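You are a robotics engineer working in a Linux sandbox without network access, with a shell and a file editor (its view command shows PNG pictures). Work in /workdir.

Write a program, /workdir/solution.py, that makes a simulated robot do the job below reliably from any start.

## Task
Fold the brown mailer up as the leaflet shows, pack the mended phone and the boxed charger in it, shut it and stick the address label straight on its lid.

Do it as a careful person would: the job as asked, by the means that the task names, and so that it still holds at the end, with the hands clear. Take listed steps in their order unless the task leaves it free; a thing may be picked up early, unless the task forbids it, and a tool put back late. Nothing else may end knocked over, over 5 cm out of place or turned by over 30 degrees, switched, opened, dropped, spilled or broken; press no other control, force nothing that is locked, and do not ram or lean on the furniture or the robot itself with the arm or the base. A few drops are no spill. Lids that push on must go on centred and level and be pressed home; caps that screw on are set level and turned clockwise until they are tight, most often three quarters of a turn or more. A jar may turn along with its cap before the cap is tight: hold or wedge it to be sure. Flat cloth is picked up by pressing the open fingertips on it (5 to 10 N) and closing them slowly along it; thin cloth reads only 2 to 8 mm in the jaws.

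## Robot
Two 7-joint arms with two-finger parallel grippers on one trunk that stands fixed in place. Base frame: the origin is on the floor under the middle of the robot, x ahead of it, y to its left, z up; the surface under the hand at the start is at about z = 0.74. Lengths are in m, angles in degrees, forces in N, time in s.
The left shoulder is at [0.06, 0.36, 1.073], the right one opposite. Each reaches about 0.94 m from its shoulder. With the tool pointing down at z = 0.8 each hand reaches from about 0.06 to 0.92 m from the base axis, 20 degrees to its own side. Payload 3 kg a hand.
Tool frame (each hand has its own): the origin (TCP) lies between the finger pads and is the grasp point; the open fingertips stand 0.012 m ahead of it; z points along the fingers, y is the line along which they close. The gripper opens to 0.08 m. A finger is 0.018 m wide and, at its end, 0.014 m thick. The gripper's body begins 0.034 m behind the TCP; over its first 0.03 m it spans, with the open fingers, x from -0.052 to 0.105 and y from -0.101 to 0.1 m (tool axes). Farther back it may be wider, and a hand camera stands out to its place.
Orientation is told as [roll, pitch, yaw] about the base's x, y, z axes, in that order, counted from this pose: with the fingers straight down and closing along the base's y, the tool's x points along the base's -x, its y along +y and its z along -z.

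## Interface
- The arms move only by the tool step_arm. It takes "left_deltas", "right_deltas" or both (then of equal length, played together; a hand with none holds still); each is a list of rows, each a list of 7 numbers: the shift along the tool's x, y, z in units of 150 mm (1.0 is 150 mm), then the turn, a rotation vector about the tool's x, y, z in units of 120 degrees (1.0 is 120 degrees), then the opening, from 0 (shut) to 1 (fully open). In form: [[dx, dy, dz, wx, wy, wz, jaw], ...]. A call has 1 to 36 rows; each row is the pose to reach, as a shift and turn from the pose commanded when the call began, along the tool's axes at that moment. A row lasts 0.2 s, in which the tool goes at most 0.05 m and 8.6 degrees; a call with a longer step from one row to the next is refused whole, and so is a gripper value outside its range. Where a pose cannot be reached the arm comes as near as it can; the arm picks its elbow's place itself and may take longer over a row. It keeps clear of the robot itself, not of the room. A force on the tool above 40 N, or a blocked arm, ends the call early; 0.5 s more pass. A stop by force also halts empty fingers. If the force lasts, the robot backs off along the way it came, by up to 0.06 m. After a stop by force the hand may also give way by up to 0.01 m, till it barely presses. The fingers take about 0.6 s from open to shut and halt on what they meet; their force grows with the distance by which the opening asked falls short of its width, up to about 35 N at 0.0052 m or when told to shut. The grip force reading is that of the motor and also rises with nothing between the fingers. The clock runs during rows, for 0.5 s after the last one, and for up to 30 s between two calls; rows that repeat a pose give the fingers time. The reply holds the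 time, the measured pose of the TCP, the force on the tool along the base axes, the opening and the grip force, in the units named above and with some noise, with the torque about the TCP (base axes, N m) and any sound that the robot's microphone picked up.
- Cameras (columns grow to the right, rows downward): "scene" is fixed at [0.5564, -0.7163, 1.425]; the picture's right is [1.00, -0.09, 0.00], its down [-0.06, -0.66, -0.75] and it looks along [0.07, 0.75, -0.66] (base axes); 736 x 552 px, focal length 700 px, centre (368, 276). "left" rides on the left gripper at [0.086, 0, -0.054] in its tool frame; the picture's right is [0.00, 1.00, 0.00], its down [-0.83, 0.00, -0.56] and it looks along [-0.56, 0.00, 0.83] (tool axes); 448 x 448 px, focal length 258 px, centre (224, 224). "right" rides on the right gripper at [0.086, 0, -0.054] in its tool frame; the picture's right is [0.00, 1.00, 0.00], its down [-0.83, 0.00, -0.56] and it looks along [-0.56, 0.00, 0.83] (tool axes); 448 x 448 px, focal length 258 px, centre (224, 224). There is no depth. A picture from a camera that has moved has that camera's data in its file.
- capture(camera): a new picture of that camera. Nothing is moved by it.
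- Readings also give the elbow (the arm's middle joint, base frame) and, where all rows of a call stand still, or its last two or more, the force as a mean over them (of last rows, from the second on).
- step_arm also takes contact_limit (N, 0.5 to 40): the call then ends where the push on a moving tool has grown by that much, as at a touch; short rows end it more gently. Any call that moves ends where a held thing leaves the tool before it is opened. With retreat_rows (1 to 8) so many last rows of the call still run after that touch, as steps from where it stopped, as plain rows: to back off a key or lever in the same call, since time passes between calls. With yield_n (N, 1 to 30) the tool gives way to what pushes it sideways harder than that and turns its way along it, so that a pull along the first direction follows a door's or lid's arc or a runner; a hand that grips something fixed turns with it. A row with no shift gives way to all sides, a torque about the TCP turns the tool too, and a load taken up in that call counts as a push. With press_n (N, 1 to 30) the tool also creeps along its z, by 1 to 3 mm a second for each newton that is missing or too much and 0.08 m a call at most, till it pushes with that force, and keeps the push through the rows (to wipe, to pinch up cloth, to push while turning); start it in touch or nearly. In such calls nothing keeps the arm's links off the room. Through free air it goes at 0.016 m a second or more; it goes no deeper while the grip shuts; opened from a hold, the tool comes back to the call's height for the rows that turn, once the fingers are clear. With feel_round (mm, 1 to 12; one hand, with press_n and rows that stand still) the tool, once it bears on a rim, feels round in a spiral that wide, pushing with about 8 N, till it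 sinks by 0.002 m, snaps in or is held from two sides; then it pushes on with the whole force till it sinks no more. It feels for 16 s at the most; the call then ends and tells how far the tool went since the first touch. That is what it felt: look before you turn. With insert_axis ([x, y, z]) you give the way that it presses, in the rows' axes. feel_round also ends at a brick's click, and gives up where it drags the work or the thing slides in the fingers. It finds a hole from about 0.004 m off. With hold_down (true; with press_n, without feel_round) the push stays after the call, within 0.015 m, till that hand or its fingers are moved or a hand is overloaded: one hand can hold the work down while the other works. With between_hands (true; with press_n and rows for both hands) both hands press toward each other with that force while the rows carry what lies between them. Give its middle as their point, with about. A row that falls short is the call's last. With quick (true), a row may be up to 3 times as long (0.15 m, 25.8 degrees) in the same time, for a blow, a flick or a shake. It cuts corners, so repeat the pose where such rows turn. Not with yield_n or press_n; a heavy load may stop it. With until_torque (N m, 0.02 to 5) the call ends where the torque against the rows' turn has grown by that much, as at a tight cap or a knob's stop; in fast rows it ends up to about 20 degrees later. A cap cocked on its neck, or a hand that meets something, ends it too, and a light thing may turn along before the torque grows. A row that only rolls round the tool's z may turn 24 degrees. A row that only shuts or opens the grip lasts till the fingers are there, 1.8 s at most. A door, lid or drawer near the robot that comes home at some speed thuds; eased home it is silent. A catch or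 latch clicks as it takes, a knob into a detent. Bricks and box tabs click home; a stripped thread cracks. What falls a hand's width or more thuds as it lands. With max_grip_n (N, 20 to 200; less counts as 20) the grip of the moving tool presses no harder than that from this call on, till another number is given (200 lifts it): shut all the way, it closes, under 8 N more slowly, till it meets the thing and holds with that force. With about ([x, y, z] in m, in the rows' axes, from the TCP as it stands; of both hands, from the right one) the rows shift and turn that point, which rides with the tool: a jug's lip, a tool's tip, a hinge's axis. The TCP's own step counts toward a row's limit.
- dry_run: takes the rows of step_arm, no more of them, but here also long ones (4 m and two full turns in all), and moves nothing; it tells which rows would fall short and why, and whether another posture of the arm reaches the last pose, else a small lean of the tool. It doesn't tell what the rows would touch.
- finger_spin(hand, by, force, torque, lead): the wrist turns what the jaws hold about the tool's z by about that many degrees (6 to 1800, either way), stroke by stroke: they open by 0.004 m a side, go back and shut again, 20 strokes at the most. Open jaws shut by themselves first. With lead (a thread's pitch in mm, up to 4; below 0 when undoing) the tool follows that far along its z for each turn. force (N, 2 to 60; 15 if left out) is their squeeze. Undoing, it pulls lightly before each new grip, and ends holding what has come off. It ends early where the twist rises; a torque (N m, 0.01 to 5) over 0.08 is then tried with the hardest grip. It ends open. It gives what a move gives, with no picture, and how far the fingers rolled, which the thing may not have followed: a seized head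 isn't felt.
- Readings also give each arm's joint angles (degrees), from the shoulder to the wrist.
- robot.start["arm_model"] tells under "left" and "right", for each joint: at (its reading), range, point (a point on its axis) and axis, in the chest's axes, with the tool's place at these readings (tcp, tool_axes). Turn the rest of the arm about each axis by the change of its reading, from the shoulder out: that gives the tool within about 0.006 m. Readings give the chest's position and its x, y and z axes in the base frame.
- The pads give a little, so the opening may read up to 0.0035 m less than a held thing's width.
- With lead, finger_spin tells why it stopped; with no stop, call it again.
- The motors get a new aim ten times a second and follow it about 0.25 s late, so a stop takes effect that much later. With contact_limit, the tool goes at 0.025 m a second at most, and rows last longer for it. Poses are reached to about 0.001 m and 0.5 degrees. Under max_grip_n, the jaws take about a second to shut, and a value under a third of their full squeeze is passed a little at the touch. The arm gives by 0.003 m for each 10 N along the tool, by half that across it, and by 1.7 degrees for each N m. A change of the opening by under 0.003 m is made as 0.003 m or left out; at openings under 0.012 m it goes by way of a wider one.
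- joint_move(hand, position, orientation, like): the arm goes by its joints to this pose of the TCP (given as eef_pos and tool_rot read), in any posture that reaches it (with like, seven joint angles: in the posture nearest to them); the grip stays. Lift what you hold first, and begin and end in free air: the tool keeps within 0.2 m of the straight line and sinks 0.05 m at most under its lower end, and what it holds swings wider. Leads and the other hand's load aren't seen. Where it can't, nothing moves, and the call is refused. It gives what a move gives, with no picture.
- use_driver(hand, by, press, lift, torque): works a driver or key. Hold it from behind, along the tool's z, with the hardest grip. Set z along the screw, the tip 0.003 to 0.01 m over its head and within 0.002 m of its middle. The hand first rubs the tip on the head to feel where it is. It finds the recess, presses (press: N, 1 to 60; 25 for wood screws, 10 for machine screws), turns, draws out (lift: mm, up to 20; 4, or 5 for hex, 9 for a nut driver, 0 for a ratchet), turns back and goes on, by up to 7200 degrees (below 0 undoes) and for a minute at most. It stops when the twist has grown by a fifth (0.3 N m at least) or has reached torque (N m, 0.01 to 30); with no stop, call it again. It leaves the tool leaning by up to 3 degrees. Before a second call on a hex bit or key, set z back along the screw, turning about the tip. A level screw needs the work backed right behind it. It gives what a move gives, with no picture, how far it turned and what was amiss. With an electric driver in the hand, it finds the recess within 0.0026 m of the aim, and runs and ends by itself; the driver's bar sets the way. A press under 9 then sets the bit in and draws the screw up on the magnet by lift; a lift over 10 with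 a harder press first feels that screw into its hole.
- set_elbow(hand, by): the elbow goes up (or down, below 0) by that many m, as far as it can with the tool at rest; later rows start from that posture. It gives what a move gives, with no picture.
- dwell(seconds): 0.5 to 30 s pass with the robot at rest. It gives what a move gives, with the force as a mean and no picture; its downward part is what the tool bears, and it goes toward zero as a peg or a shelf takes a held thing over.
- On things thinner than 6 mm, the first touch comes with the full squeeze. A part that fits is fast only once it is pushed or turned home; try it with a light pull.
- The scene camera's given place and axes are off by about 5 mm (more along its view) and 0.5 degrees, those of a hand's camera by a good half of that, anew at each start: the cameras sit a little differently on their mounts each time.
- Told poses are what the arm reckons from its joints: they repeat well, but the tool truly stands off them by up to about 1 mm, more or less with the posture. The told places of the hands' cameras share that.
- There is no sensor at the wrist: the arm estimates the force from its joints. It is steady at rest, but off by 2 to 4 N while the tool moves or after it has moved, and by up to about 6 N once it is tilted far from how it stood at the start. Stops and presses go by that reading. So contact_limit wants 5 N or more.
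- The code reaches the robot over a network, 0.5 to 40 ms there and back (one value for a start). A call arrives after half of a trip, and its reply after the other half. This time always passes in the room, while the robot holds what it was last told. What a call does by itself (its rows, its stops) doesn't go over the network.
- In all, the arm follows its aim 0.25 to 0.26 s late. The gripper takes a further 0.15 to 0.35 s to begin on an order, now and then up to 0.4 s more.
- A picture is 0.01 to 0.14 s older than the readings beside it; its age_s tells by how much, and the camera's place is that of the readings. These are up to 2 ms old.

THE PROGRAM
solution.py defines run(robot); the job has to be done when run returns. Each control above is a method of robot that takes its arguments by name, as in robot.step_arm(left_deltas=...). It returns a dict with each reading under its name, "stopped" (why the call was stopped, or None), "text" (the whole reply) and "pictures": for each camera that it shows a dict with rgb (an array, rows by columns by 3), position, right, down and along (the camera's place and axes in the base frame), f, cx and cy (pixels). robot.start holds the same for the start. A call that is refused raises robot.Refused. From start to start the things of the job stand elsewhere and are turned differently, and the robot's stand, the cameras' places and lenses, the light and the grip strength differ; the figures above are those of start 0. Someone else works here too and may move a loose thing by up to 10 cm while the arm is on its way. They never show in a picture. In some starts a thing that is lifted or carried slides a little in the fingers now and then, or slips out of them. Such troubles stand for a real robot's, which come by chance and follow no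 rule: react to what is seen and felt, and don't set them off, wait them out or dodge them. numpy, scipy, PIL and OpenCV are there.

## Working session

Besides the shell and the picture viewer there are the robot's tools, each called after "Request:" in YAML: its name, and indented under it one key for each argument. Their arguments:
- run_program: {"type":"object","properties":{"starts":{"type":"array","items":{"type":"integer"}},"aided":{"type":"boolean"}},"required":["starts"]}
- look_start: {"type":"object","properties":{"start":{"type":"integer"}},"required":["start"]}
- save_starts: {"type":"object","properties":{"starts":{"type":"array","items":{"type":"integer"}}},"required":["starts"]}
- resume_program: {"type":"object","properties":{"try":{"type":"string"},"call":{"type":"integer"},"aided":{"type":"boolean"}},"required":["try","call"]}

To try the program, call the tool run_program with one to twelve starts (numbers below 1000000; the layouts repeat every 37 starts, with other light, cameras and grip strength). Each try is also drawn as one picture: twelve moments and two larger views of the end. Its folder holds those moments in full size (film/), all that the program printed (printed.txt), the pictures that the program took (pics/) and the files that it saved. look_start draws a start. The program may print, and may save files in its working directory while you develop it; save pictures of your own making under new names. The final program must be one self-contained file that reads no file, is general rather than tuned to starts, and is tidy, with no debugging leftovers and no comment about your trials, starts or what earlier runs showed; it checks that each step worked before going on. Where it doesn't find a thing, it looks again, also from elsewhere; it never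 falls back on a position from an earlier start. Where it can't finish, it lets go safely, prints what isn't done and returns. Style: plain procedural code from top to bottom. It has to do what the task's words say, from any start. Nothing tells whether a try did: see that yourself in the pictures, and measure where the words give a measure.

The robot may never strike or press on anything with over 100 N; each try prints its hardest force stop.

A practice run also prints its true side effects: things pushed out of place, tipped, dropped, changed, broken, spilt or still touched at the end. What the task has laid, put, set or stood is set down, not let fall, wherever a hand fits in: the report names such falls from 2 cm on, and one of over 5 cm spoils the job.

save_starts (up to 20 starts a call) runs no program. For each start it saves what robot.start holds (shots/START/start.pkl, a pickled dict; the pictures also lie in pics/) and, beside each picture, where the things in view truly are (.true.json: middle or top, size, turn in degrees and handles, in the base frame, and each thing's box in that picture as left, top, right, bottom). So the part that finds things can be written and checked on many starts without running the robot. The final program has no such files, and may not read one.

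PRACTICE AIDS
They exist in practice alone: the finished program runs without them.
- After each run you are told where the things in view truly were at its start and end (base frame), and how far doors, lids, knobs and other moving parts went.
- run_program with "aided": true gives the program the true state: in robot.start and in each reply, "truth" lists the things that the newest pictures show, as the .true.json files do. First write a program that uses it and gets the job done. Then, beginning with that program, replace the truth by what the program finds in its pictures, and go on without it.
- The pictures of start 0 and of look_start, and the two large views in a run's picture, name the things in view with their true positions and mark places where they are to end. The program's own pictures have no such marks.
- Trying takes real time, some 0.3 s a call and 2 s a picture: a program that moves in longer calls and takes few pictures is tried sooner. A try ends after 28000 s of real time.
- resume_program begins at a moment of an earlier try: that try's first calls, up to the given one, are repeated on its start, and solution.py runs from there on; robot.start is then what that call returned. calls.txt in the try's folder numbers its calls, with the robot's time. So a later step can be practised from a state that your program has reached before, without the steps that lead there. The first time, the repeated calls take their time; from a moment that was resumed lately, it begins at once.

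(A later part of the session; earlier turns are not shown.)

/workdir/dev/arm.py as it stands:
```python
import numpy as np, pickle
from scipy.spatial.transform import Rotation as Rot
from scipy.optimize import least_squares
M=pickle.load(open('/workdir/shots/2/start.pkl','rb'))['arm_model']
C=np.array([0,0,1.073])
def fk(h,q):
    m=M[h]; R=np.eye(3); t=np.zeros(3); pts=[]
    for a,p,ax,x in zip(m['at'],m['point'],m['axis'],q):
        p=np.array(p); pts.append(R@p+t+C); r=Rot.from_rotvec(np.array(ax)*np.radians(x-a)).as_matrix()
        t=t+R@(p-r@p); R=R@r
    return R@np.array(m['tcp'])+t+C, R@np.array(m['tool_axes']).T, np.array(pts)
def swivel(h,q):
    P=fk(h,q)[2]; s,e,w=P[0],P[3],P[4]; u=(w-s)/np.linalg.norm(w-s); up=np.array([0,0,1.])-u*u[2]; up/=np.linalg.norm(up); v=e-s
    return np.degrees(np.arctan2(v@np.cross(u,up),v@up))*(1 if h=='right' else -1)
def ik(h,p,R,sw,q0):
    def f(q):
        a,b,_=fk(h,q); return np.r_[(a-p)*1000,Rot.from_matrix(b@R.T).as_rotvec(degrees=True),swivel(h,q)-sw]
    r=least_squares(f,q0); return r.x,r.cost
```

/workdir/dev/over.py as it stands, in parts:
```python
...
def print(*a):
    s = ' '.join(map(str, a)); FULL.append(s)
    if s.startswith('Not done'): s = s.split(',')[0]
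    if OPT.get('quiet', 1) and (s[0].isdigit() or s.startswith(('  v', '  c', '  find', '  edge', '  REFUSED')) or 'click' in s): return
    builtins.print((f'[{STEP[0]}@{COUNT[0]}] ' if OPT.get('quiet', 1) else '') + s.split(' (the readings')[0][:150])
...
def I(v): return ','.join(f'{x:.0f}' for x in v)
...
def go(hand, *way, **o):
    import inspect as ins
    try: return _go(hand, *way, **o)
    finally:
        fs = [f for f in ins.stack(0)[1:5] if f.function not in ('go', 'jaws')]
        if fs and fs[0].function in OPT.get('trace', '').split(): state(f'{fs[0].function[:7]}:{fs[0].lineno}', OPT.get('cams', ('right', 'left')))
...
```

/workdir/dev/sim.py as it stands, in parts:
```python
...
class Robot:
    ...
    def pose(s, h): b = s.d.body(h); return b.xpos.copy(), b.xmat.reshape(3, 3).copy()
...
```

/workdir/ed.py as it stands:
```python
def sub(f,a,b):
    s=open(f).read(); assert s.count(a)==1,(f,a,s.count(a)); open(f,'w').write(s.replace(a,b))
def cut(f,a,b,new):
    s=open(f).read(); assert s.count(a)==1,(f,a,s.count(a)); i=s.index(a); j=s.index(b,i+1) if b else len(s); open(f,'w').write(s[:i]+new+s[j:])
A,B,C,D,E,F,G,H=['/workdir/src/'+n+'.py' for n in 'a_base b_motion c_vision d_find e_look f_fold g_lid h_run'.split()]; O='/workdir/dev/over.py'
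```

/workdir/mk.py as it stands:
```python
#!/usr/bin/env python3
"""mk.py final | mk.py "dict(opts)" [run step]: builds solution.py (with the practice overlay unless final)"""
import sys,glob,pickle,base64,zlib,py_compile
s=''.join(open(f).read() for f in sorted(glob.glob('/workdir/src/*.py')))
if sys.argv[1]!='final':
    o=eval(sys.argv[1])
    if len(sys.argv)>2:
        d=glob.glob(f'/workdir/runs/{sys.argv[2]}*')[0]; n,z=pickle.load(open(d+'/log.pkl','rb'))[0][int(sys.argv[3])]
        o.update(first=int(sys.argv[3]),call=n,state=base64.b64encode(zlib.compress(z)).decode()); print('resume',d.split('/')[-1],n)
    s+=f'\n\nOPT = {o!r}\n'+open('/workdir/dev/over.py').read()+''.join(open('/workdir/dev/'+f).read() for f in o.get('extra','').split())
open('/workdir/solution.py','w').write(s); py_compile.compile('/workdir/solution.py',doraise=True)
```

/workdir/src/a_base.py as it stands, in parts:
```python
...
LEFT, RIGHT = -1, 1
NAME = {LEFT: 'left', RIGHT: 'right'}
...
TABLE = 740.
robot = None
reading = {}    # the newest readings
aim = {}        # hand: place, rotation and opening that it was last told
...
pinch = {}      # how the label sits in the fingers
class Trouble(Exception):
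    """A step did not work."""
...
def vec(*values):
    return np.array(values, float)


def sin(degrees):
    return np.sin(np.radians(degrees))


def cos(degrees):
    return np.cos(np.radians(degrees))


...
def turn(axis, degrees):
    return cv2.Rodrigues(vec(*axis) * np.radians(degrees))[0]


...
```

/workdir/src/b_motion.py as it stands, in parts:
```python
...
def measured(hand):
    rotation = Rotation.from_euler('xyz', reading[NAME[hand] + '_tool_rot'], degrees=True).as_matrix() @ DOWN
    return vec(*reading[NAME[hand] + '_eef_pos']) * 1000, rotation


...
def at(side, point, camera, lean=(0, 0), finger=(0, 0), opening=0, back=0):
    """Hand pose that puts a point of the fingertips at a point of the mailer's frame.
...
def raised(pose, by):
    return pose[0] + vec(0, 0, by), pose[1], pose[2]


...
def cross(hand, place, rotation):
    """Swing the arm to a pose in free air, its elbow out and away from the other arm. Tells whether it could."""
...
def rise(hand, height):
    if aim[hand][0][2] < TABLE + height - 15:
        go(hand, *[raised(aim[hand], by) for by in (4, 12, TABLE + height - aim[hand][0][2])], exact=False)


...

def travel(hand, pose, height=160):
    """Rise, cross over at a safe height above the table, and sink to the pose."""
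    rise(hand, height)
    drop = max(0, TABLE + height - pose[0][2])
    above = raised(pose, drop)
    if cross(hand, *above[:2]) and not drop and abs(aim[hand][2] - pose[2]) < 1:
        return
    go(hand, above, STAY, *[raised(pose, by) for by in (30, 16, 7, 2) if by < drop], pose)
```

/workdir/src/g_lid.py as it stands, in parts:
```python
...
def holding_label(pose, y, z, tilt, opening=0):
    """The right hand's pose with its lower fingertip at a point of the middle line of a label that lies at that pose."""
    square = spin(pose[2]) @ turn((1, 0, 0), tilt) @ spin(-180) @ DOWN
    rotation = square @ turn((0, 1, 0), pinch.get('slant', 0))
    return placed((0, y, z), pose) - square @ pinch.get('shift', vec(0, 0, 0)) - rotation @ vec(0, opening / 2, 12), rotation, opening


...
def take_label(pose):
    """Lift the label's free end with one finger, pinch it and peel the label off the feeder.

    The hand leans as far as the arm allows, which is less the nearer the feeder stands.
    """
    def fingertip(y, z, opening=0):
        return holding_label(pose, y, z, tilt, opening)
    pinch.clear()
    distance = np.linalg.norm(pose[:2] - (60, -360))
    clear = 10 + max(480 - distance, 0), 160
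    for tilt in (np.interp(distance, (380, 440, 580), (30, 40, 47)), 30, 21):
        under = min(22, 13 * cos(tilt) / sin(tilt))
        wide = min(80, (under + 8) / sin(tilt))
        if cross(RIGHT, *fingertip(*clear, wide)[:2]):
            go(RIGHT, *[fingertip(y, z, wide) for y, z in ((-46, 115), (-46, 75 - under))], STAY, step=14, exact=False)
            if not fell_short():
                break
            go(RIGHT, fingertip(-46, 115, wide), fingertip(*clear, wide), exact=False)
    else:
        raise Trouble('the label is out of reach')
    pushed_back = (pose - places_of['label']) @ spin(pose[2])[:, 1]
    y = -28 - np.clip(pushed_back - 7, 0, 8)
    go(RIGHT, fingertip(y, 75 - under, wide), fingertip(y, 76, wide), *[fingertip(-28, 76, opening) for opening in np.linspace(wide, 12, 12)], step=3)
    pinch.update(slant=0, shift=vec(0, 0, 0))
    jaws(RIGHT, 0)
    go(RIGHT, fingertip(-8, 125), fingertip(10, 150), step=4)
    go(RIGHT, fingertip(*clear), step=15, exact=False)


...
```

Request:
resume_program:
  try: "069_start28"
  call: 601
  aided: true

```text
start 28: the program ran to its end; ended at 1112 s after 9 calls; force stops 0; side effects: parcel label is still touched; picture: runs/072_start28/film.png
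truly, at the start (base frame, m): brown mailer middle [0.487, -0.043, 0.741], turned 145.0 degrees; mended phone middle [0.451, 0.185, 0.748], turned 45.0 degrees; brown mailer inside top [0.484, -0.046, 0.743], turned 145.0 degrees; boxed charger middle [0.723, 0.081, 0.749], turned -137.0 degrees; address label middle [0.436, -0.397, 0.815], turned -102.0 degrees; label feeder middle [0.48, -0.406, 0.777], turned -102.0 degrees; brown mailer left lid wing middle [0.476, -0.231, 0.741], turned to 0.0 degrees (shut 90.0, open 0.0); brown mailer right front ear middle [0.443, 0.085, 0.741], turned to -0.0 degrees (shut 90.0, open 0.0); brown mailer front wall middle [0.533, 0.023, 0.741], turned to 0.0 degrees (shut 90.0, open 0.0); earpiece middle [0.535, 0.32, 0.754], turned -90.0 degrees; brown mailer left back ear middle [0.531, -0.171, 0.741], turned to 0.0 degrees (shut 90.0, open 0.0); display module middle [0.46, 0.32, 0.754], turned 90.0 degrees; brown mailer right outer wall middle [0.389, 0.027, 0.741], turned to -0.0 degrees (shut 90.0, open 0.0); keypad middle [0.615, 0.32, 0.756], turned -90.0 degrees; brown mailer tuck flap middle [0.351, -0.234, 0.741], turned to -0.0 degrees (shut 90.0, open 0.0); brown mailer right wall top middle [0.362, 0.045, 0.741], turned to -0.0 degrees (shut 90.0, open 0.0)
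truly, at the end (base frame, m): address label middle [0.556, -0.422, 0.909], turned -102.0 degrees; label feeder middle [0.48, -0.406, 0.777], turned -102.0 degrees; brown mailer left wall top middle [0.545, 0.107, 0.8], turned to 86.4 degrees (shut 90.0, open 0.0); brown mailer left lid wing middle [0.544, 0.097, 0.778], turned to 96.0 degrees (shut 90.0, open 0.0); brown mailer left outer wall middle [0.545, 0.11, 0.771], turned to 89.5 degrees (shut 90.0, open 0.0); brown mailer lid middle [0.541, 0.02, 0.799], turned to 89.1 degrees (shut 90.0, open 0.0); brown mailer tuck flap middle [0.492, 0.021, 0.773], turned to 90.4 degrees (shut 90.0, open 0.0); brown mailer front wall middle [0.489, 0.022, 0.77], turned to 89.2 degrees (shut 90.0, open 0.0); brown mailer back wall middle [0.592, 0.018, 0.771], turned to 91.2 degrees (shut 90.0, open 0.0); earpiece middle [0.535, 0.32, 0.754], turned -90.0 degrees; brown mailer right wall top middle [0.538, -0.068, 0.8], turned to 86.7 degrees (shut 90.0, open 0.0); display module middle [0.46, 0.32, 0.754], turned 90.0 degrees; keypad middle [0.615, 0.32, 0.756], turned -90.0 degrees; brown mailer right inner wall middle [0.538, -0.064, 0.772], turned to 92.6 degrees (shut 90.0, open 0.0); brown mailer right outer wall middle [0.538, -0.071, 0.771], turned to 89.5 degrees (shut 90.0, open 0.0); parts rest middle [0.56, 0.365, 0.746], turned -90.0 degrees
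truly, parts that move: brown mailer left lid wing turns from 90 (shut) to 0 (open) degrees: 0 at the start, 0 to 172 on the way, 96 at the end; brown mailer right front ear turns from 90 (shut) to 0 (open) degrees: -0 at the start, -78.1 to 172 on the way, 89.4 at the end; brown mailer front wall turns from 90 (shut) to 0 (open) degrees: 0 at the start, 0 to 163.1 on the way, 89.2 at the end; brown mailer left back ear turns from 90 (shut) to 0 (open) degrees: 0 at the start, 0 to 172 on the way, 89.5 at the end; brown mailer right outer wall turns from 90 (shut) to 0 (open) degrees: -0 at the start, -0.3 to 90.9 on the way, 89.5 at the end; brown mailer tuck flap turns from 90 (shut) to 0 (open) degrees: -0 at the start, -2.4 to 125.6 on the way, 90.4 at the end; brown mailer right wall top turns from 90 (shut) to 0 (open) degrees: -0 at the start, -0 to 90.5 on the way, 86.7 at the end; brown mailer lid turns from 90 (shut) to 0 (open) degrees: -0 at the start, -104.5 to 89.2 on the way, 89.1 at the end
-136,-12,120,131,-139,-17,52
T940 REF it found no way there; nothing moved
T1040 REF it found no way there; nothing moved
here REF it found no way there; nothing moved
here1040 REF it found no way there; nothing moved
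nolike REF it found no way there; nothing moved
then REF it found no way there; nothing moved
[23@587] Could not stick the label on: x
[23@588]    T lwto=86 lwi=96 lowa=90 liwa=93 lfea=90 lbea=90 li=89 tu=90 fwa=89 bwa=91
[23@590] Not done: stick the label on
[23@590] real 1421 s
```

```bash
cd /workdir && python3 - <<'P'
from ed import *
sub(B,'''def travel(hand, pose, height=160):
    """Rise, cross over at a safe height above the table, and sink to the pose."""
    rise(hand, height)
    drop = max(0, TABLE + height - pose[0][2])
    above = raised(pose, drop)
    if cross(hand, *above[:2]) and not drop and abs(aim[hand][2] - pose[2]) < 1:
        return
''','''def straighten(hand):
    """Turn a hand upright at an easy distance from its shoulder, from where the arm can swing freely."""
    place, rotation, _ = aim[hand]
    out = vec(place[0] - 60, place[1] + 360 * hand, 0)
    distance = np.linalg.norm(out)
    upright = Rotation.align_vectors([(0, 0, -1)], [rotation[:, 2]])[0].as_matrix() @ rotation
    go(hand, (place + out * (np.clip(distance, 480, 620) / distance - 1) + (0, 0, 30), upright, None), exact=False)


def travel(hand, pose, height=160):
    """Rise, cross over at a safe height above the table, and sink to the pose."""
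    rise(hand, height)
    drop = max(0, TABLE + height - pose[0][2])
    above = raised(pose, drop)
    crossed = cross(hand, *above[:2])
    if not crossed:
        straighten(hand)
        crossed = cross(hand, *above[:2])
    if crossed and not drop and abs(aim[hand][2] - pose[2]) < 1:
        return
''')
P
cat > dev/x1.py <<'P'

def stick_label():
    reading.update(robot.start); aim[RIGHT] = (*measured(RIGHT), 0); pinch.update(slant=0, shift=vec(0, 0, 0))
    T = at(RIGHT, (10, -15, 153), 90, (50, 0))
    straighten(RIGHT); builtins.print(I(reading['right_joint angles']), I(aim[RIGHT][0]))
    for k in range(3):
        ok = cross(RIGHT, vec(*T[0][:2], 940), T[1]); builtins.print(ok, I(reading['right_joint angles']))
        if ok: break
        reading.update(robot.set_elbow(hand='right', by=-.08)); builtins.print(I(reading['right_joint angles']))
    raise Trouble('x')
P
./mk.py "dict(strict=1,extra='x1.py')" 069_start28 23
```

```text
resume 069_start28 587
```

Request:
resume_program:
  try: "069_start28"
  call: 601
  aided: true

```text
start 28: the program ran to its end; ended at 1116 s after 10 calls; force stops 0; side effects: parcel label is still touched; picture: runs/073_start28/film.png
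truly, at the start (base frame, m): brown mailer middle [0.487, -0.043, 0.741], turned 145.0 degrees; mended phone middle [0.451, 0.185, 0.748], turned 45.0 degrees; brown mailer inside top [0.484, -0.046, 0.743], turned 145.0 degrees; boxed charger middle [0.723, 0.081, 0.749], turned -137.0 degrees; address label middle [0.436, -0.397, 0.815], turned -102.0 degrees; label feeder middle [0.48, -0.406, 0.777], turned -102.0 degrees; brown mailer left lid wing middle [0.476, -0.231, 0.741], turned to 0.0 degrees (shut 90.0, open 0.0); brown mailer right front ear middle [0.443, 0.085, 0.741], turned to -0.0 degrees (shut 90.0, open 0.0); brown mailer front wall middle [0.533, 0.023, 0.741], turned to 0.0 degrees (shut 90.0, open 0.0); earpiece middle [0.535, 0.32, 0.754], turned -90.0 degrees; brown mailer left back ear middle [0.531, -0.171, 0.741], turned to 0.0 degrees (shut 90.0, open 0.0); display module middle [0.46, 0.32, 0.754], turned 90.0 degrees; brown mailer right outer wall middle [0.389, 0.027, 0.741], turned to -0.0 degrees (shut 90.0, open 0.0); keypad middle [0.615, 0.32, 0.756], turned -90.0 degrees; brown mailer tuck flap middle [0.351, -0.234, 0.741], turned to -0.0 degrees (shut 90.0, open 0.0); brown mailer right wall top middle [0.362, 0.045, 0.741], turned to -0.0 degrees (shut 90.0, open 0.0)
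truly, at the end (base frame, m): address label middle [0.55, -0.421, 0.918], turned -102.0 degrees; label feeder middle [0.48, -0.406, 0.777], turned -102.0 degrees; brown mailer left wall top middle [0.545, 0.107, 0.8], turned to 86.4 degrees (shut 90.0, open 0.0); brown mailer left lid wing middle [0.544, 0.097, 0.778], turned to 96.0 degrees (shut 90.0, open 0.0); brown mailer left outer wall middle [0.545, 0.11, 0.771], turned to 89.5 degrees (shut 90.0, open 0.0); brown mailer lid middle [0.541, 0.02, 0.799], turned to 89.1 degrees (shut 90.0, open 0.0); brown mailer tuck flap middle [0.492, 0.021, 0.773], turned to 90.4 degrees (shut 90.0, open 0.0); brown mailer front wall middle [0.489, 0.022, 0.77], turned to 89.2 degrees (shut 90.0, open 0.0); brown mailer back wall middle [0.592, 0.018, 0.771], turned to 91.2 degrees (shut 90.0, open 0.0); earpiece middle [0.535, 0.32, 0.754], turned -90.0 degrees; brown mailer right wall top middle [0.538, -0.068, 0.8], turned to 86.7 degrees (shut 90.0, open 0.0); display module middle [0.46, 0.32, 0.754], turned 90.0 degrees; keypad middle [0.615, 0.32, 0.756], turned -90.0 degrees; brown mailer right inner wall middle [0.538, -0.064, 0.772], turned to 92.6 degrees (shut 90.0, open 0.0); brown mailer right outer wall middle [0.538, -0.071, 0.771], turned to 89.5 degrees (shut 90.0, open 0.0); parts rest middle [0.56, 0.365, 0.746], turned -90.0 degrees
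truly, parts that move: brown mailer left lid wing turns from 90 (shut) to 0 (open) degrees: 0 at the start, 0 to 96 on the way, 96 at the end; brown mailer right front ear turns from 90 (shut) to 0 (open) degrees: -0 at the start, -0 to -0 on the way, -0 at the end; brown mailer front wall turns from 90 (shut) to 0 (open) degrees: 0 at the start, 0 to 89.2 on the way, 89.2 at the end; brown mailer left back ear turns from 90 (shut) to 0 (open) degrees: 0 at the start, 0 to 0 on the way, 0 at the end; brown mailer right outer wall turns from 90 (shut) to 0 (open) degrees: -0 at the start, -0 to 89.5 on the way, 89.5 at the end; brown mailer tuck flap turns from 90 (shut) to 0 (open) degrees: -0 at the start, -0 to 90.4 on the way, 90.4 at the end; brown mailer right wall top turns from 90 (shut) to 0 (open) degrees: -0 at the start, -0 to 86.7 on the way, 86.7 at the end; brown mailer left wall top turns from 90 (shut) to 0 (open) degrees: 86.4 at the start, 86.4 to 86.4 on the way, 86.4 at the end
[23@588]   @588 right hand out of reach, approached as far as the arm can: row 2 (row 2: joint 6 at its end (1 is at the shoulder); short by 0.003 m and 3.0 de
-152,-17,139,117,-160,-32,77 540,-418,952
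False -152,-17,139,117,-160,-32,77
[23@590]   @590 right hand out of reach, approached as far as the arm can: row 1
-152,-17,139,117,-160,-32,77
False -152,-17,139,117,-160,-32,77
[23@592]   @592 right hand out of reach, approached as far as the arm can: row 1
-152,-17,139,117,-160,-32,77
False -152,-17,139,117,-160,-32,77
[23@594]   @594 right hand out of reach, approached as far as the arm can: row 1
-152,-17,139,117,-160,-32,77
[23@594] Could not stick the label on: x
[23@595]    T lwto=86 lwi=96 lowa=90 li=89 tu=90 fwa=89 bwa=91 rwto=87 riwa=93 rowa=90
[23@597] Not done: stick the label on
[23@597] real 8 s
```

```bash
cd /workdir && python3 - <<'P'
import sys; sys.path.insert(0,'dev')
import arm,numpy as np
from scipy.spatial.transform import Rotation as Rot
for h in ('left','right'):
  for q7 in (0,30,90):
    q=np.array([10,20,30,100,-40,30,q7.__float__()]); _,R,_=arm.fk(h,q); q[5]+=1; _,R2,_=arm.fk(h,q)
    print(h,q7,Rot.from_matrix(R.T@R2).as_rotvec(degrees=True).round(2))
P
```

```text
left 0 [-0.  1. -0.]
left 30 [-0.5   0.87 -0.  ]
left 90 [-1. -0. -0.]
right 0 [0. 1. 0.]
right 30 [0.5  0.87 0.  ]
right 90 [ 1. -0.  0.]
```

```bash
cd /workdir && python3 - <<'P'
from ed import *
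cut(B,"def straighten(hand):","def travel(",'''def bend_wrist(hand):
    """Turn the tool about the sixth joint, since the arm cannot swing while that is stretched."""
    *_, sixth, seventh = reading[NAME[hand] + '_joint angles']
    place, rotation, _ = aim[hand]
    go(hand, (place + (0, 0, 30), rotation @ turn((hand * sin(seventh), cos(seventh), 0), max(30 - sixth, 0)), None), exact=False)


''')
sub(B,"        straighten(hand)","        bend_wrist(hand)")
sub(G,"""    go(RIGHT, fingertip(-8, 125), fingertip(10, 150), step=4)
    go(RIGHT, fingertip(*clear), step=15, exact=False)
""","""    go(RIGHT, fingertip(-8, 125), holding_label(pose, 10, 155, tilt - 30), step=4)
    go(RIGHT, holding_label(pose, *clear, tilt - 30), step=15, exact=False)
""")
P
sed -i 's/straighten(RIGHT)/bend_wrist(RIGHT)/; s/reading.update(robot.set_elbow(hand=.right., by=-.08))/bend_wrist(RIGHT)/' dev/x1.py; ./mk.py "dict(strict=1,extra='x1.py')" 069_start28 23
```

```text
resume 069_start28 587
```

Request:
resume_program:
  try: "069_start28"
  call: 601

```text
start 28: the program ran to its end; ended at 1120 s after 5 calls; force stops 0; side effects: parcel label is still touched; picture: runs/074_start28/film.png
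truly, at the start (base frame, m): brown mailer middle [0.487, -0.043, 0.741], turned 145.0 degrees; mended phone middle [0.451, 0.185, 0.748], turned 45.0 degrees; brown mailer inside top [0.484, -0.046, 0.743], turned 145.0 degrees; boxed charger middle [0.723, 0.081, 0.749], turned -137.0 degrees; address label middle [0.436, -0.397, 0.815], turned -102.0 degrees; label feeder middle [0.48, -0.406, 0.777], turned -102.0 degrees; brown mailer left lid wing middle [0.476, -0.231, 0.741], turned to 0.0 degrees (shut 90.0, open 0.0); brown mailer right front ear middle [0.443, 0.085, 0.741], turned to -0.0 degrees (shut 90.0, open 0.0); brown mailer front wall middle [0.533, 0.023, 0.741], turned to 0.0 degrees (shut 90.0, open 0.0); earpiece middle [0.535, 0.32, 0.754], turned -90.0 degrees; brown mailer left back ear middle [0.531, -0.171, 0.741], turned to 0.0 degrees (shut 90.0, open 0.0); display module middle [0.46, 0.32, 0.754], turned 90.0 degrees; brown mailer right outer wall middle [0.389, 0.027, 0.741], turned to -0.0 degrees (shut 90.0, open 0.0); keypad middle [0.615, 0.32, 0.756], turned -90.0 degrees; brown mailer tuck flap middle [0.351, -0.234, 0.741], turned to -0.0 degrees (shut 90.0, open 0.0); brown mailer right wall top middle [0.362, 0.045, 0.741], turned to -0.0 degrees (shut 90.0, open 0.0)
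truly, at the end (base frame, m): brown mailer inside top [0.545, 0.019, 0.743], turned -92.0 degrees; address label middle [0.526, 0.027, 0.915], turned -2.0 degrees; brown mailer lid middle [0.541, 0.02, 0.799], turned to 89.1 degrees (shut 90.0, open 0.0); brown mailer right wall top middle [0.538, -0.068, 0.8], turned to 86.7 degrees (shut 90.0, open 0.0); brown mailer tuck flap middle [0.492, 0.021, 0.773], turned to 90.4 degrees (shut 90.0, open 0.0); brown mailer front wall middle [0.489, 0.022, 0.77], turned to 89.2 degrees (shut 90.0, open 0.0); brown mailer left wall top middle [0.545, 0.107, 0.8], turned to 86.4 degrees (shut 90.0, open 0.0); brown mailer back wall middle [0.592, 0.018, 0.771], turned to 91.2 degrees (shut 90.0, open 0.0); brown mailer left lid wing middle [0.544, 0.097, 0.778], turned to 96.0 degrees (shut 90.0, open 0.0); brown mailer left inner wall middle [0.544, 0.103, 0.772], turned to 92.8 degrees (shut 90.0, open 0.0); brown mailer left outer wall middle [0.545, 0.11, 0.771], turned to 89.5 degrees (shut 90.0, open 0.0); earpiece middle [0.535, 0.32, 0.754], turned -90.0 degrees; display module middle [0.46, 0.32, 0.754], turned 90.0 degrees; keypad middle [0.615, 0.32, 0.756], turned -90.0 degrees; parts rest middle [0.56, 0.365, 0.746], turned -90.0 degrees; main board middle [0.48, 0.415, 0.754], turned -90.0 degrees
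truly, parts that move: brown mailer left lid wing turns from 90 (shut) to 0 (open) degrees: 0 at the start, 0 to 96 on the way, 96 at the end; brown mailer right front ear turns from 90 (shut) to 0 (open) degrees: -0 at the start, -0 to -0 on the way, -0 at the end; brown mailer front wall turns from 90 (shut) to 0 (open) degrees: 0 at the start, 0 to 89.2 on the way, 89.2 at the end; brown mailer left back ear turns from 90 (shut) to 0 (open) degrees: 0 at the start, 0 to 0 on the way, 0 at the end; brown mailer right outer wall turns from 90 (shut) to 0 (open) degrees: -0 at the start, -0 to 89.5 on the way, 89.5 at the end; brown mailer tuck flap turns from 90 (shut) to 0 (open) degrees: -0 at the start, -0 to 90.4 on the way, 90.4 at the end; brown mailer right wall top turns from 90 (shut) to 0 (open) degrees: -0 at the start, -0 to 86.7 on the way, 86.7 at the end; brown mailer left wall top turns from 90 (shut) to 0 (open) degrees: 86.4 at the start, 86.4 to 86.4 on the way, 86.4 at the end
-82,-42,85,148,-126,19,73 540,-418,971
True -51,81,79,129,-71,27,-114
[23@589] Could not stick the label on: x
[23@590]    T 
[23@592] Not done: stick the label on
[23@592] real 15 s
```

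```bash
cd /workdir && ./mk.py final && wc solution.py && sed -n 1,420p solution.py
```

```text
 1478  8608 67221 solution.py
"""Fold the mailer, pack the phone and the charger, shut the lid and stick the label on it.

Lengths are in mm and angles in degrees. The mailer's frame has its origin on the table under the
middle of the base, X along the base to the right, Y towards the lid and Z up.
"""
import itertools
import re

import cv2
import numpy as np
from scipy.spatial.transform import Rotation

LEFT, RIGHT = -1, 1
NAME = {LEFT: 'left', RIGHT: 'right'}
DOWN = np.diag([-1., 1., -1.])
STAY = (None, None, None)
TABLE = 740.

robot = None
reading = {}    # the newest readings
aim = {}        # hand: place, rotation and opening that it was last told
mount = {}      # hand: shift and turn by which its camera sits off the told place
frame = {}      # origin and axes of the mailer
bend = {}       # panel: angle at its crease
locked = set()  # panels that can no longer move
unsure = set()  # panels that have been handled since they were last measured
places_of = {}  # name of a thing: its pose where it was last seen
room = {}       # the free space on the table, and the pose in which the mailer is folded
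pinch = {}      # how the label sits in the fingers


class Trouble(Exception):
    """A step did not work."""


# ---------------------------------------------------------------- geometry

def vec(*values):
    return np.array(values, float)


def sin(degrees):
    return np.sin(np.radians(degrees))


def cos(degrees):
    return np.cos(np.radians(degrees))


def wrap(degrees, period=360):
    return (degrees + period / 2) % period - period / 2


def turn(axis, degrees):
    return cv2.Rodrigues(vec(*axis) * np.radians(degrees))[0]


def spin(degrees):
    return turn((0, 0, 1), degrees)


def block(*spans):
    return vec(*itertools.product(*spans))


def patch(xs, ys, z=0, step=12):
    """Points spread over a level rectangle."""
    return block(*[np.linspace(*span, 2 + int(abs(span[1] - span[0]) / step)) for span in (xs, ys)], [z])


def border(width, length, z=0, step=12):
    points = patch((-width / 2, width / 2), (-length / 2, length / 2), z, step)
    return points[(abs(points[:, 0]) == width / 2) | (abs(points[:, 1]) == length / 2)]


def placed(points, pose):
    """Points of a thing in the base frame, the thing standing on the table at (x, y, yaw)."""
    return np.asarray(points, float) @ spin(pose[2]).T + vec(pose[0], pose[1], TABLE)


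def set_frame(pose):
    frame.update(pose=vec(*pose), origin=vec(pose[0], pose[1], TABLE), axes=spin(pose[2]))


def world(point):
    return frame['origin'] + frame['axes'] @ np.asarray(point, float)


def local(point):
    return (point - frame['origin']) @ frame['axes']


def both_halves(half):
    return half + [(-x, y) for x, y in half[::-1]]


# panel: the panel that it hangs on, and its outline, which ends with the crease
PANELS = {'base': (None, both_halves([(-91, 51.5), (-91, -51.5)])),
          'front wall': ('base', both_halves([(-87.5, -51.5), (-87.5, -109.5)])),
          'back wall': ('base', both_halves([(87.5, 51.5), (87.5, 109.4)])),
          'lid': ('back wall', both_halves([(79.5, 109.4), (79.5, 209.1)])),
          'tuck': ('lid', both_halves([(74.5, 209.1), (74.5, 239), (68.6, 253), (54.5, 259)]))}
for half in NAME:
    for panel, parent, outline in (
            ('front ear', 'front wall', [(87.5, -107), (110, -106), (135, -90), (135, -54), (87.5, -54)]),
            ('back ear', 'back wall', [(87.5, 54), (135, 54), (135, 90), (110, 106), (87.5, 107)]),
            ('outer wall', 'base', [(91, -52), (149, -52), (149, 52), (91, 52)]),
            ('wall top', ('outer wall', half), [(149, -48), (155.6, -48), (155.6, 48), (149, 48)]),
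            ('inner wall', ('wall top', half), [(155.6, -48), (211.5, -45.5), (211.5, 45.5), (155.6, 48)]),
            ('wing', 'lid', [(79.5, 111), (100, 120), (117, 138), (128, 153), (128, 183), (79.5, 202)])):
        PANELS[panel, half] = parent, [(half * x, y) for x, y in outline[::half]]


def mailer_solids(angles):
    """Corners of each panel, 3 mm thick, in the mailer's frame."""
    motions, solids = {None: (np.eye(3), np.zeros(3))}, []
    for panel, (parent, outline) in PANELS.items():
        rotation, shift = motions[parent]
        pivot, axis = vec(*outline[0], 1.5), vec(*outline[0], 0) - vec(*outline[-1], 0)
        fold = turn(axis / np.linalg.norm(axis), angles.get(panel, 0))
        rotation, shift = motions[panel] = rotation @ fold, shift + rotation @ (pivot - fold @ pivot)
        solids.append(vec(*[(x, y, z) for z in (0, 3) for x, y in outline]) @ rotation.T + shift)
    return solids


# ---------------------------------------------------------------- moving the hands

def measured(hand):
    rotation = Rotation.from_euler('xyz', reading[NAME[hand] + '_tool_rot'], degrees=True).as_matrix() @ DOWN
    return vec(*reading[NAME[hand] + '_eef_pos']) * 1000, rotation


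def gap(hand):
    return reading[NAME[hand] + '_finger_gap'] * 1000


def fell_short():
    return 'out of reach' in reading['text']


def check(condition, complaint):
    if not condition:
        raise Trouble(complaint)


def rows_along(hand, way, step, swing):
    """Poses from the present aim through the waypoints (place, rotation, opening; None keeps one)."""
    place, rotation, opening = aim[hand]
    rows = []
    for point in way:
        to, to_rotation, opening = [old if new is None else new for old, new in zip((place, rotation, opening), point)]
        axis = Rotation.from_matrix(rotation.T @ to_rotation).as_rotvec(degrees=True)
        count = max(1, int(np.ceil(max(np.linalg.norm(to - place) / step, np.linalg.norm(axis) / swing) - 1e-6)))
        rows += [(place + share * (to - place), rotation @ turn(axis, share), opening) for share in np.arange(1, count + 1) / count]
        place, rotation = to, to_rotation
    return rows


def go(hand, *way, step=40., swing=8., exact=True, **options):
    """Move a hand through waypoints. Tells whether a touch that was asked for ended the move."""
    rows, pressing = rows_along(hand, way, step, swing), 'press_n' in options
    while rows:
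        place, rotation, _ = aim[hand]
        batch, rows = rows[:36], rows[36:]
        deltas = [np.r_[rotation.T @ (to - place) / 150, Rotation.from_matrix(rotation.T @ to_rotation).as_rotvec(degrees=True) / 120,
                        np.clip(opening / 80, 0, 1)].tolist() for to, to_rotation, opening in batch]
        reading.update(robot.step_arm(**{NAME[hand] + '_deltas': deltas}, **options))
        stopped = reading['stopped'] or ('a pose is out of reach' if exact and fell_short() else '')
        aim[hand] = (*measured(hand), batch[-1][2]) if stopped or pressing or fell_short() else batch[-1]
        released = re.search(r'row (\d+).*held thing left', stopped)
        if released:
            rows = [] if pressing else rows_along(hand, batch[int(released[1]) - 1:] + rows, step, swing)
        elif stopped:
            check('as much as was asked' in stopped, stopped)
            return True
    return False


def at(side, point, camera, lean=(0, 0), finger=(0, 0), opening=0, back=0):
    """Hand pose that puts a point of the fingertips at a point of the mailer's frame.

    All is told for the right side and mirrored for the left. camera: bearing of the hand's camera;
    lean: how far the wrist leans from upright, and its bearing; finger: the tip's point (tool x, y);
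    back: how far the hand is drawn back along its fingers.
    """
    mirror = np.diag([side, 1., 1.])
    rotation = turn((-sin(lean[1]), cos(lean[1]), 0), lean[0]) @ spin(camera - 180) @ DOWN
    place = vec(*point) - rotation @ vec(*finger, 12 + back)
    return world(mirror @ place), frame['axes'] @ mirror @ rotation @ np.diag([1., side, 1.]), opening


def raised(pose, by):
    return pose[0] + vec(0, 0, by), pose[1], pose[2]


def jaws(hand, opening):
    go(hand, (None, None, opening), STAY)


def let_go(hand, opening=40):
    jaws(hand, opening)
    go(hand, raised(aim[hand], 50))


def touch_down(hand, depth, limit=6):
    """Lower the hand slowly till it meets something, and tell how far it went."""
    start = aim[hand][0][2]
    check(go(hand, raised(aim[hand], -depth), step=.8, contact_limit=limit), 'the hand met nothing')
    return start - aim[hand][0][2]


def downward(hand, pull=0):
    """Down, or that many degrees from it towards the robot, in the axes of a tool."""
    return (aim[hand][1].T @ vec(-sin(pull), 0, -cos(pull))).tolist()


def hold_down(hand, newtons, pull=0):
    go(hand, *[STAY] * 5, press_n=newtons, hold_down=True, insert_axis=downward(hand, pull))


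def outward(hand, bearing):
    """A bearing of the base frame as a hand sees it: 0 is to its own side, -90 is towards the robot."""
    return wrap(hand * bearing + 90)


def cross(hand, place, rotation):
    """Swing the arm to a pose in free air, its elbow out and away from the other arm. Tells whether it could."""
    camera = outward(hand, np.degrees(np.arctan2(rotation[1, 0], rotation[0, 0])))
    posture = [-70, 55, 75, 140, -80, 60, float(np.clip(-35 - camera, -200, 110))]
    angles = Rotation.from_matrix(rotation @ DOWN).as_euler('xyz', degrees=True)
    try:
        reading.update(robot.joint_move(hand=NAME[hand], position=(place / 1000).tolist(), orientation=angles.tolist(), like=posture))
    except robot.Refused:
        return False
    aim[hand] = (*measured(hand), aim[hand][2])
    check(not reading['stopped'], reading['stopped'])
    return True


def rise(hand, height):
    if aim[hand][0][2] < TABLE + height - 15:
        go(hand, *[raised(aim[hand], by) for by in (4, 12, TABLE + height - aim[hand][0][2])], exact=False)


def nearer_hand():
    return LEFT if frame['pose'][1] > 0 else RIGHT


def innermost_first():
    return sorted(NAME, key=lambda hand: -hand * aim[hand][0][1])


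def bend_wrist(hand):
    """Turn the tool about the sixth joint, since the arm cannot swing while that is stretched."""
    *_, sixth, seventh = reading[NAME[hand] + '_joint angles']
    place, rotation, _ = aim[hand]
    go(hand, (place + (0, 0, 30), rotation @ turn((hand * sin(seventh), cos(seventh), 0), max(30 - sixth, 0)), None), exact=False)


def travel(hand, pose, height=160):
    """Rise, cross over at a safe height above the table, and sink to the pose."""
    rise(hand, height)
    drop = max(0, TABLE + height - pose[0][2])
    above = raised(pose, drop)
    crossed = cross(hand, *above[:2])
    if not crossed:
        bend_wrist(hand)
        crossed = cross(hand, *above[:2])
    if crossed and not drop and abs(aim[hand][2] - pose[2]) < 1:
        return
    go(hand, above, STAY, *[raised(pose, by) for by in (30, 16, 7, 2) if by < drop], pose)


# ---------------------------------------------------------------- pictures

def robot_solids():
    """Rough shapes of both hands and forearms in the base frame."""
    solids = []
    for hand in NAME:
        place, rotation = measured(hand)
        parts = [block((-32, 32), (-103, 103), (-36, -100)), block((-54, 0), (-20, 20), (-40, -80))]
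        for side in NAME:
            inner = gap(hand) / 2
            parts.append(np.r_[block((-10, 10), side * (inner + vec(-1, 15)), (13, -7)),
                               block((-11, 11), side * (inner + vec(4, 26)), (-23, -36))])
        parts += [block((20, 110), (-20, 20), (-40, -100)), block((-60, 60), (-60, 90), (-100, -260))]
        solids += [part @ rotation.T + place for part in parts]
        bulk = block(*[(-70, 70)] * 3)
        solids.append(np.r_[bulk + place - 210 * rotation[:, 2], bulk + vec(*reading[NAME[hand] + '_elbow']) * 1000])
    return solids


def project(view, points, offset=None):
    """Pixels of points; offset is the camera's place on its mount, if not the known one."""
    offset = mount[view['hand']] if offset is None else offset
    seen = ((points - view['position']) @ view['axes'] - offset[:3]) @ turn(offset[3:], 1)
    return view['centre'] + view['f'] * seen[..., :2] / np.maximum(seen[..., 2:], 10)


def cover(view, outlines):
    mask = np.zeros(view['logs'].shape[:2], np.uint8)
    for pixels in outlines:
        cv2.fillConvexPoly(mask, cv2.convexHull(np.int32(pixels * 16)), 1, shift=4)
    return mask


def sample(image, pixels, outside=0):
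    spots = np.float32(pixels).reshape(-1, pixels.shape[-2], 2)
    values = [cv2.remap(image, spots[row:row + 30000], None, cv2.INTER_LINEAR, borderValue=outside)
              for row in range(0, len(spots), 30000)]
    return np.concatenate(values).reshape(pixels.shape[:-1] + image.shape[2:])


def make_view(hand, picture):
    view = dict(hand=hand, position=vec(*picture['position']) * 1000, f=picture['f'],
                centre=vec(picture['cx'], picture['cy']) - .5,
                axes=np.column_stack([picture['right'], picture['down'], picture['along']]),
                logs=np.log(cv2.GaussianBlur(np.float32(picture['rgb']), (0, 0), .8) + 6))
    solids = robot_solids()
    own = solids[:4] if hand == LEFT else solids[7:11]
    other = solids[7:] if hand == LEFT else solids[:7]
    ahead = [solid for solid in own + other if ((solid - view['position']) @ view['axes'][:, 2] > 10).any()]
    view['hidden'] = cv2.dilate(cover(view, [project(view, solid) for solid in ahead]), np.ones((13, 13), np.uint8))
    return view


def look(hand):
    return make_view(hand, robot.capture(camera=NAME[hand])['pictures'][NAME[hand]])


BROWN, GREEN, BLUE = (1, -.3, -.7), (-1, 1.3, -.3), (-.7, -.3, 1)
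BRIGHT, DARK = (0, 0, 1), (-.5, 0, 0)


def tint(view, colour):
    """How strongly each pixel has a colour. Ratios of the channels keep shadows out of it."""
    return view['logs'] @ np.float32(colour)


def edge_offsets(view, image, outlines, reach):
    """Find the picture's edges near the rim of a set of convex outlines.

    Gives for each sampled point of the rim: the two corners that it lies between, its share of the
    way, the outward normal, how far out the edge lies and how strong it is.
    """
    pixels, mask = np.concatenate(outlines), cover(view, outlines)
    points, first = [], 0
    for outline in outlines:
        hull = first + cv2.convexHull(np.float32(outline), returnPoints=False).ravel()
        for a, b in zip(hull, np.roll(hull, -1)):
            length = min(np.linalg.norm(pixels[b] - pixels[a]), 600)
            points += [(a, b, step / length) for step in np.arange(3, length - 2, 4)]
        first += len(outline)
    a, b, share = vec(*points).reshape(-1, 3).T
    a, b = a.astype(int), b.astype(int)
    along = pixels[b] - pixels[a]
    normal = along[:, ::-1] * (1, -1) / np.linalg.norm(along, axis=1, keepdims=True)
    steps = np.arange(-reach - 2, reach + 2.1, .5)
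    lines = (pixels[a] + share[:, None] * along)[:, None] + steps[:, None] * normal[:, None]
    keep = ~sample(mask, lines[:, (steps >= 2) & (steps <= 5)]).any(1) & ~sample(view['hidden'], lines, 1).any(1)
    profile = sample(image, lines)[keep]
    drop = (profile[:, :-6] + profile[:, 1:-5] + profile[:, 2:-4] - profile[:, 4:-2] - profile[:, 5:-1] - profile[:, 6:]) / 3
    best = np.argmax(drop[:, 1:-1] * (1 - .5 * (steps[4:-4] / reach) ** 2), 1) + 1
    before, peak, after = (drop[np.arange(len(best)), best + shift] for shift in (-1, 0, 1))
    offset = steps[best + 3] + np.clip(.25 * (after - before) / np.maximum(2 * peak - before - after, 1e-6), -.5, .5)
    return a[keep], b[keep], share[keep], normal[keep], offset, peak


def fit(views, colour, outlines_of, guess, spread, reaches=(10, 7, 5, 3, 3, 3)):
    """Adjust a model's values till its outline lies on the edges of the things of that colour.

    outlines_of(values) gives the outlines in each view. Tells the values and the share of the rim that was found.
    """
    values, images = vec(*guess), [tint(view, colour) for view in views]
    for reach in reaches:
        outlines = outlines_of(values)
        nudged = [outlines_of(values + nudge) for nudge in np.eye(len(values)) * .05]
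        slopes, offsets, strengths = [], [], []
        for index, view in enumerate(views):
            a, b, share, normal, offset, strength = edge_offsets(view, images[index], outlines[index], reach)
            moves = (np.stack([np.concatenate(other[index]) for other in nudged]) - np.concatenate(outlines[index])) / .05
            slopes.append(((moves[:, a] + share[:, None] * (moves[:, b] - moves[:, a])) * normal).sum(2).T)
            offsets.append(offset)
            strengths.append(strength)
        slopes, offsets, strengths = map(np.concatenate, (slopes, offsets, strengths))
        if len(offsets) < 12:
            return values, 0.
        trust, step = np.clip(strengths / .05 - .5, 0, 1), np.zeros(len(values))
        for _ in range(6):
            weights = .25 * trust / (1 + ((offsets - slopes @ step) / (reach / 4)) ** 2) ** 2
            step = np.linalg.solve(slopes.T * weights @ slopes + np.diag(1 / vec(*spread) ** 2),
                                   slopes.T @ (weights * offsets) + (guess - values) / vec(*spread) ** 2)
        values += step
    return values, np.mean((trust > .3) & (abs(offsets - slopes @ step) < 1.5))


def search(views, marks, around, span, step, yaws):
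    """The pose near a place at which a thing's marks show best, and how well they show.

    Each mark is (points of the thing, colour, weight). Points that no view shows count as nothing.
    """
    layers = []
    for points, colour, weight in marks:
        images = [tint(view, colour) for view in views]
        layers.append([np.dstack([np.clip(image - np.percentile(image[view['hidden'] == 0], 35), 0, .5), image * 0 + 1])
                       * np.float32(1 - view['hidden'])[..., None] for view, image in zip(views, images)])
    for _ in range(2):
        places = block(*[middle + np.arange(-(reach // step), reach // step + 1) * step for middle, reach in zip(around, span)], [0])
        scores = np.zeros((len(yaws), len(places)))
        for (points, _, weight), images in zip(marks, layers):
            for index, yaw in enumerate(yaws):
                spots = places[:, None] + placed(points, (0, 0, yaw))
                sums = sum(sample(image, project(view, spots)) for view, image in zip(views, images))
                scores[index] += weight * (sums[..., 0] / np.maximum(sums[..., 1], 1)).mean(1)
        yaw, place = np.unravel_index(scores.argmax(), scores.shape)
        pose = vec(*places[place, :2], yaws[yaw])
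        around, span, step = pose, (1.5 * step, 1.5 * step), step / 4
        yaws = pose[2] + (yaws[1] - yaws[0]) * np.linspace(-1, 1, 9)
    return pose, scores.max()
```

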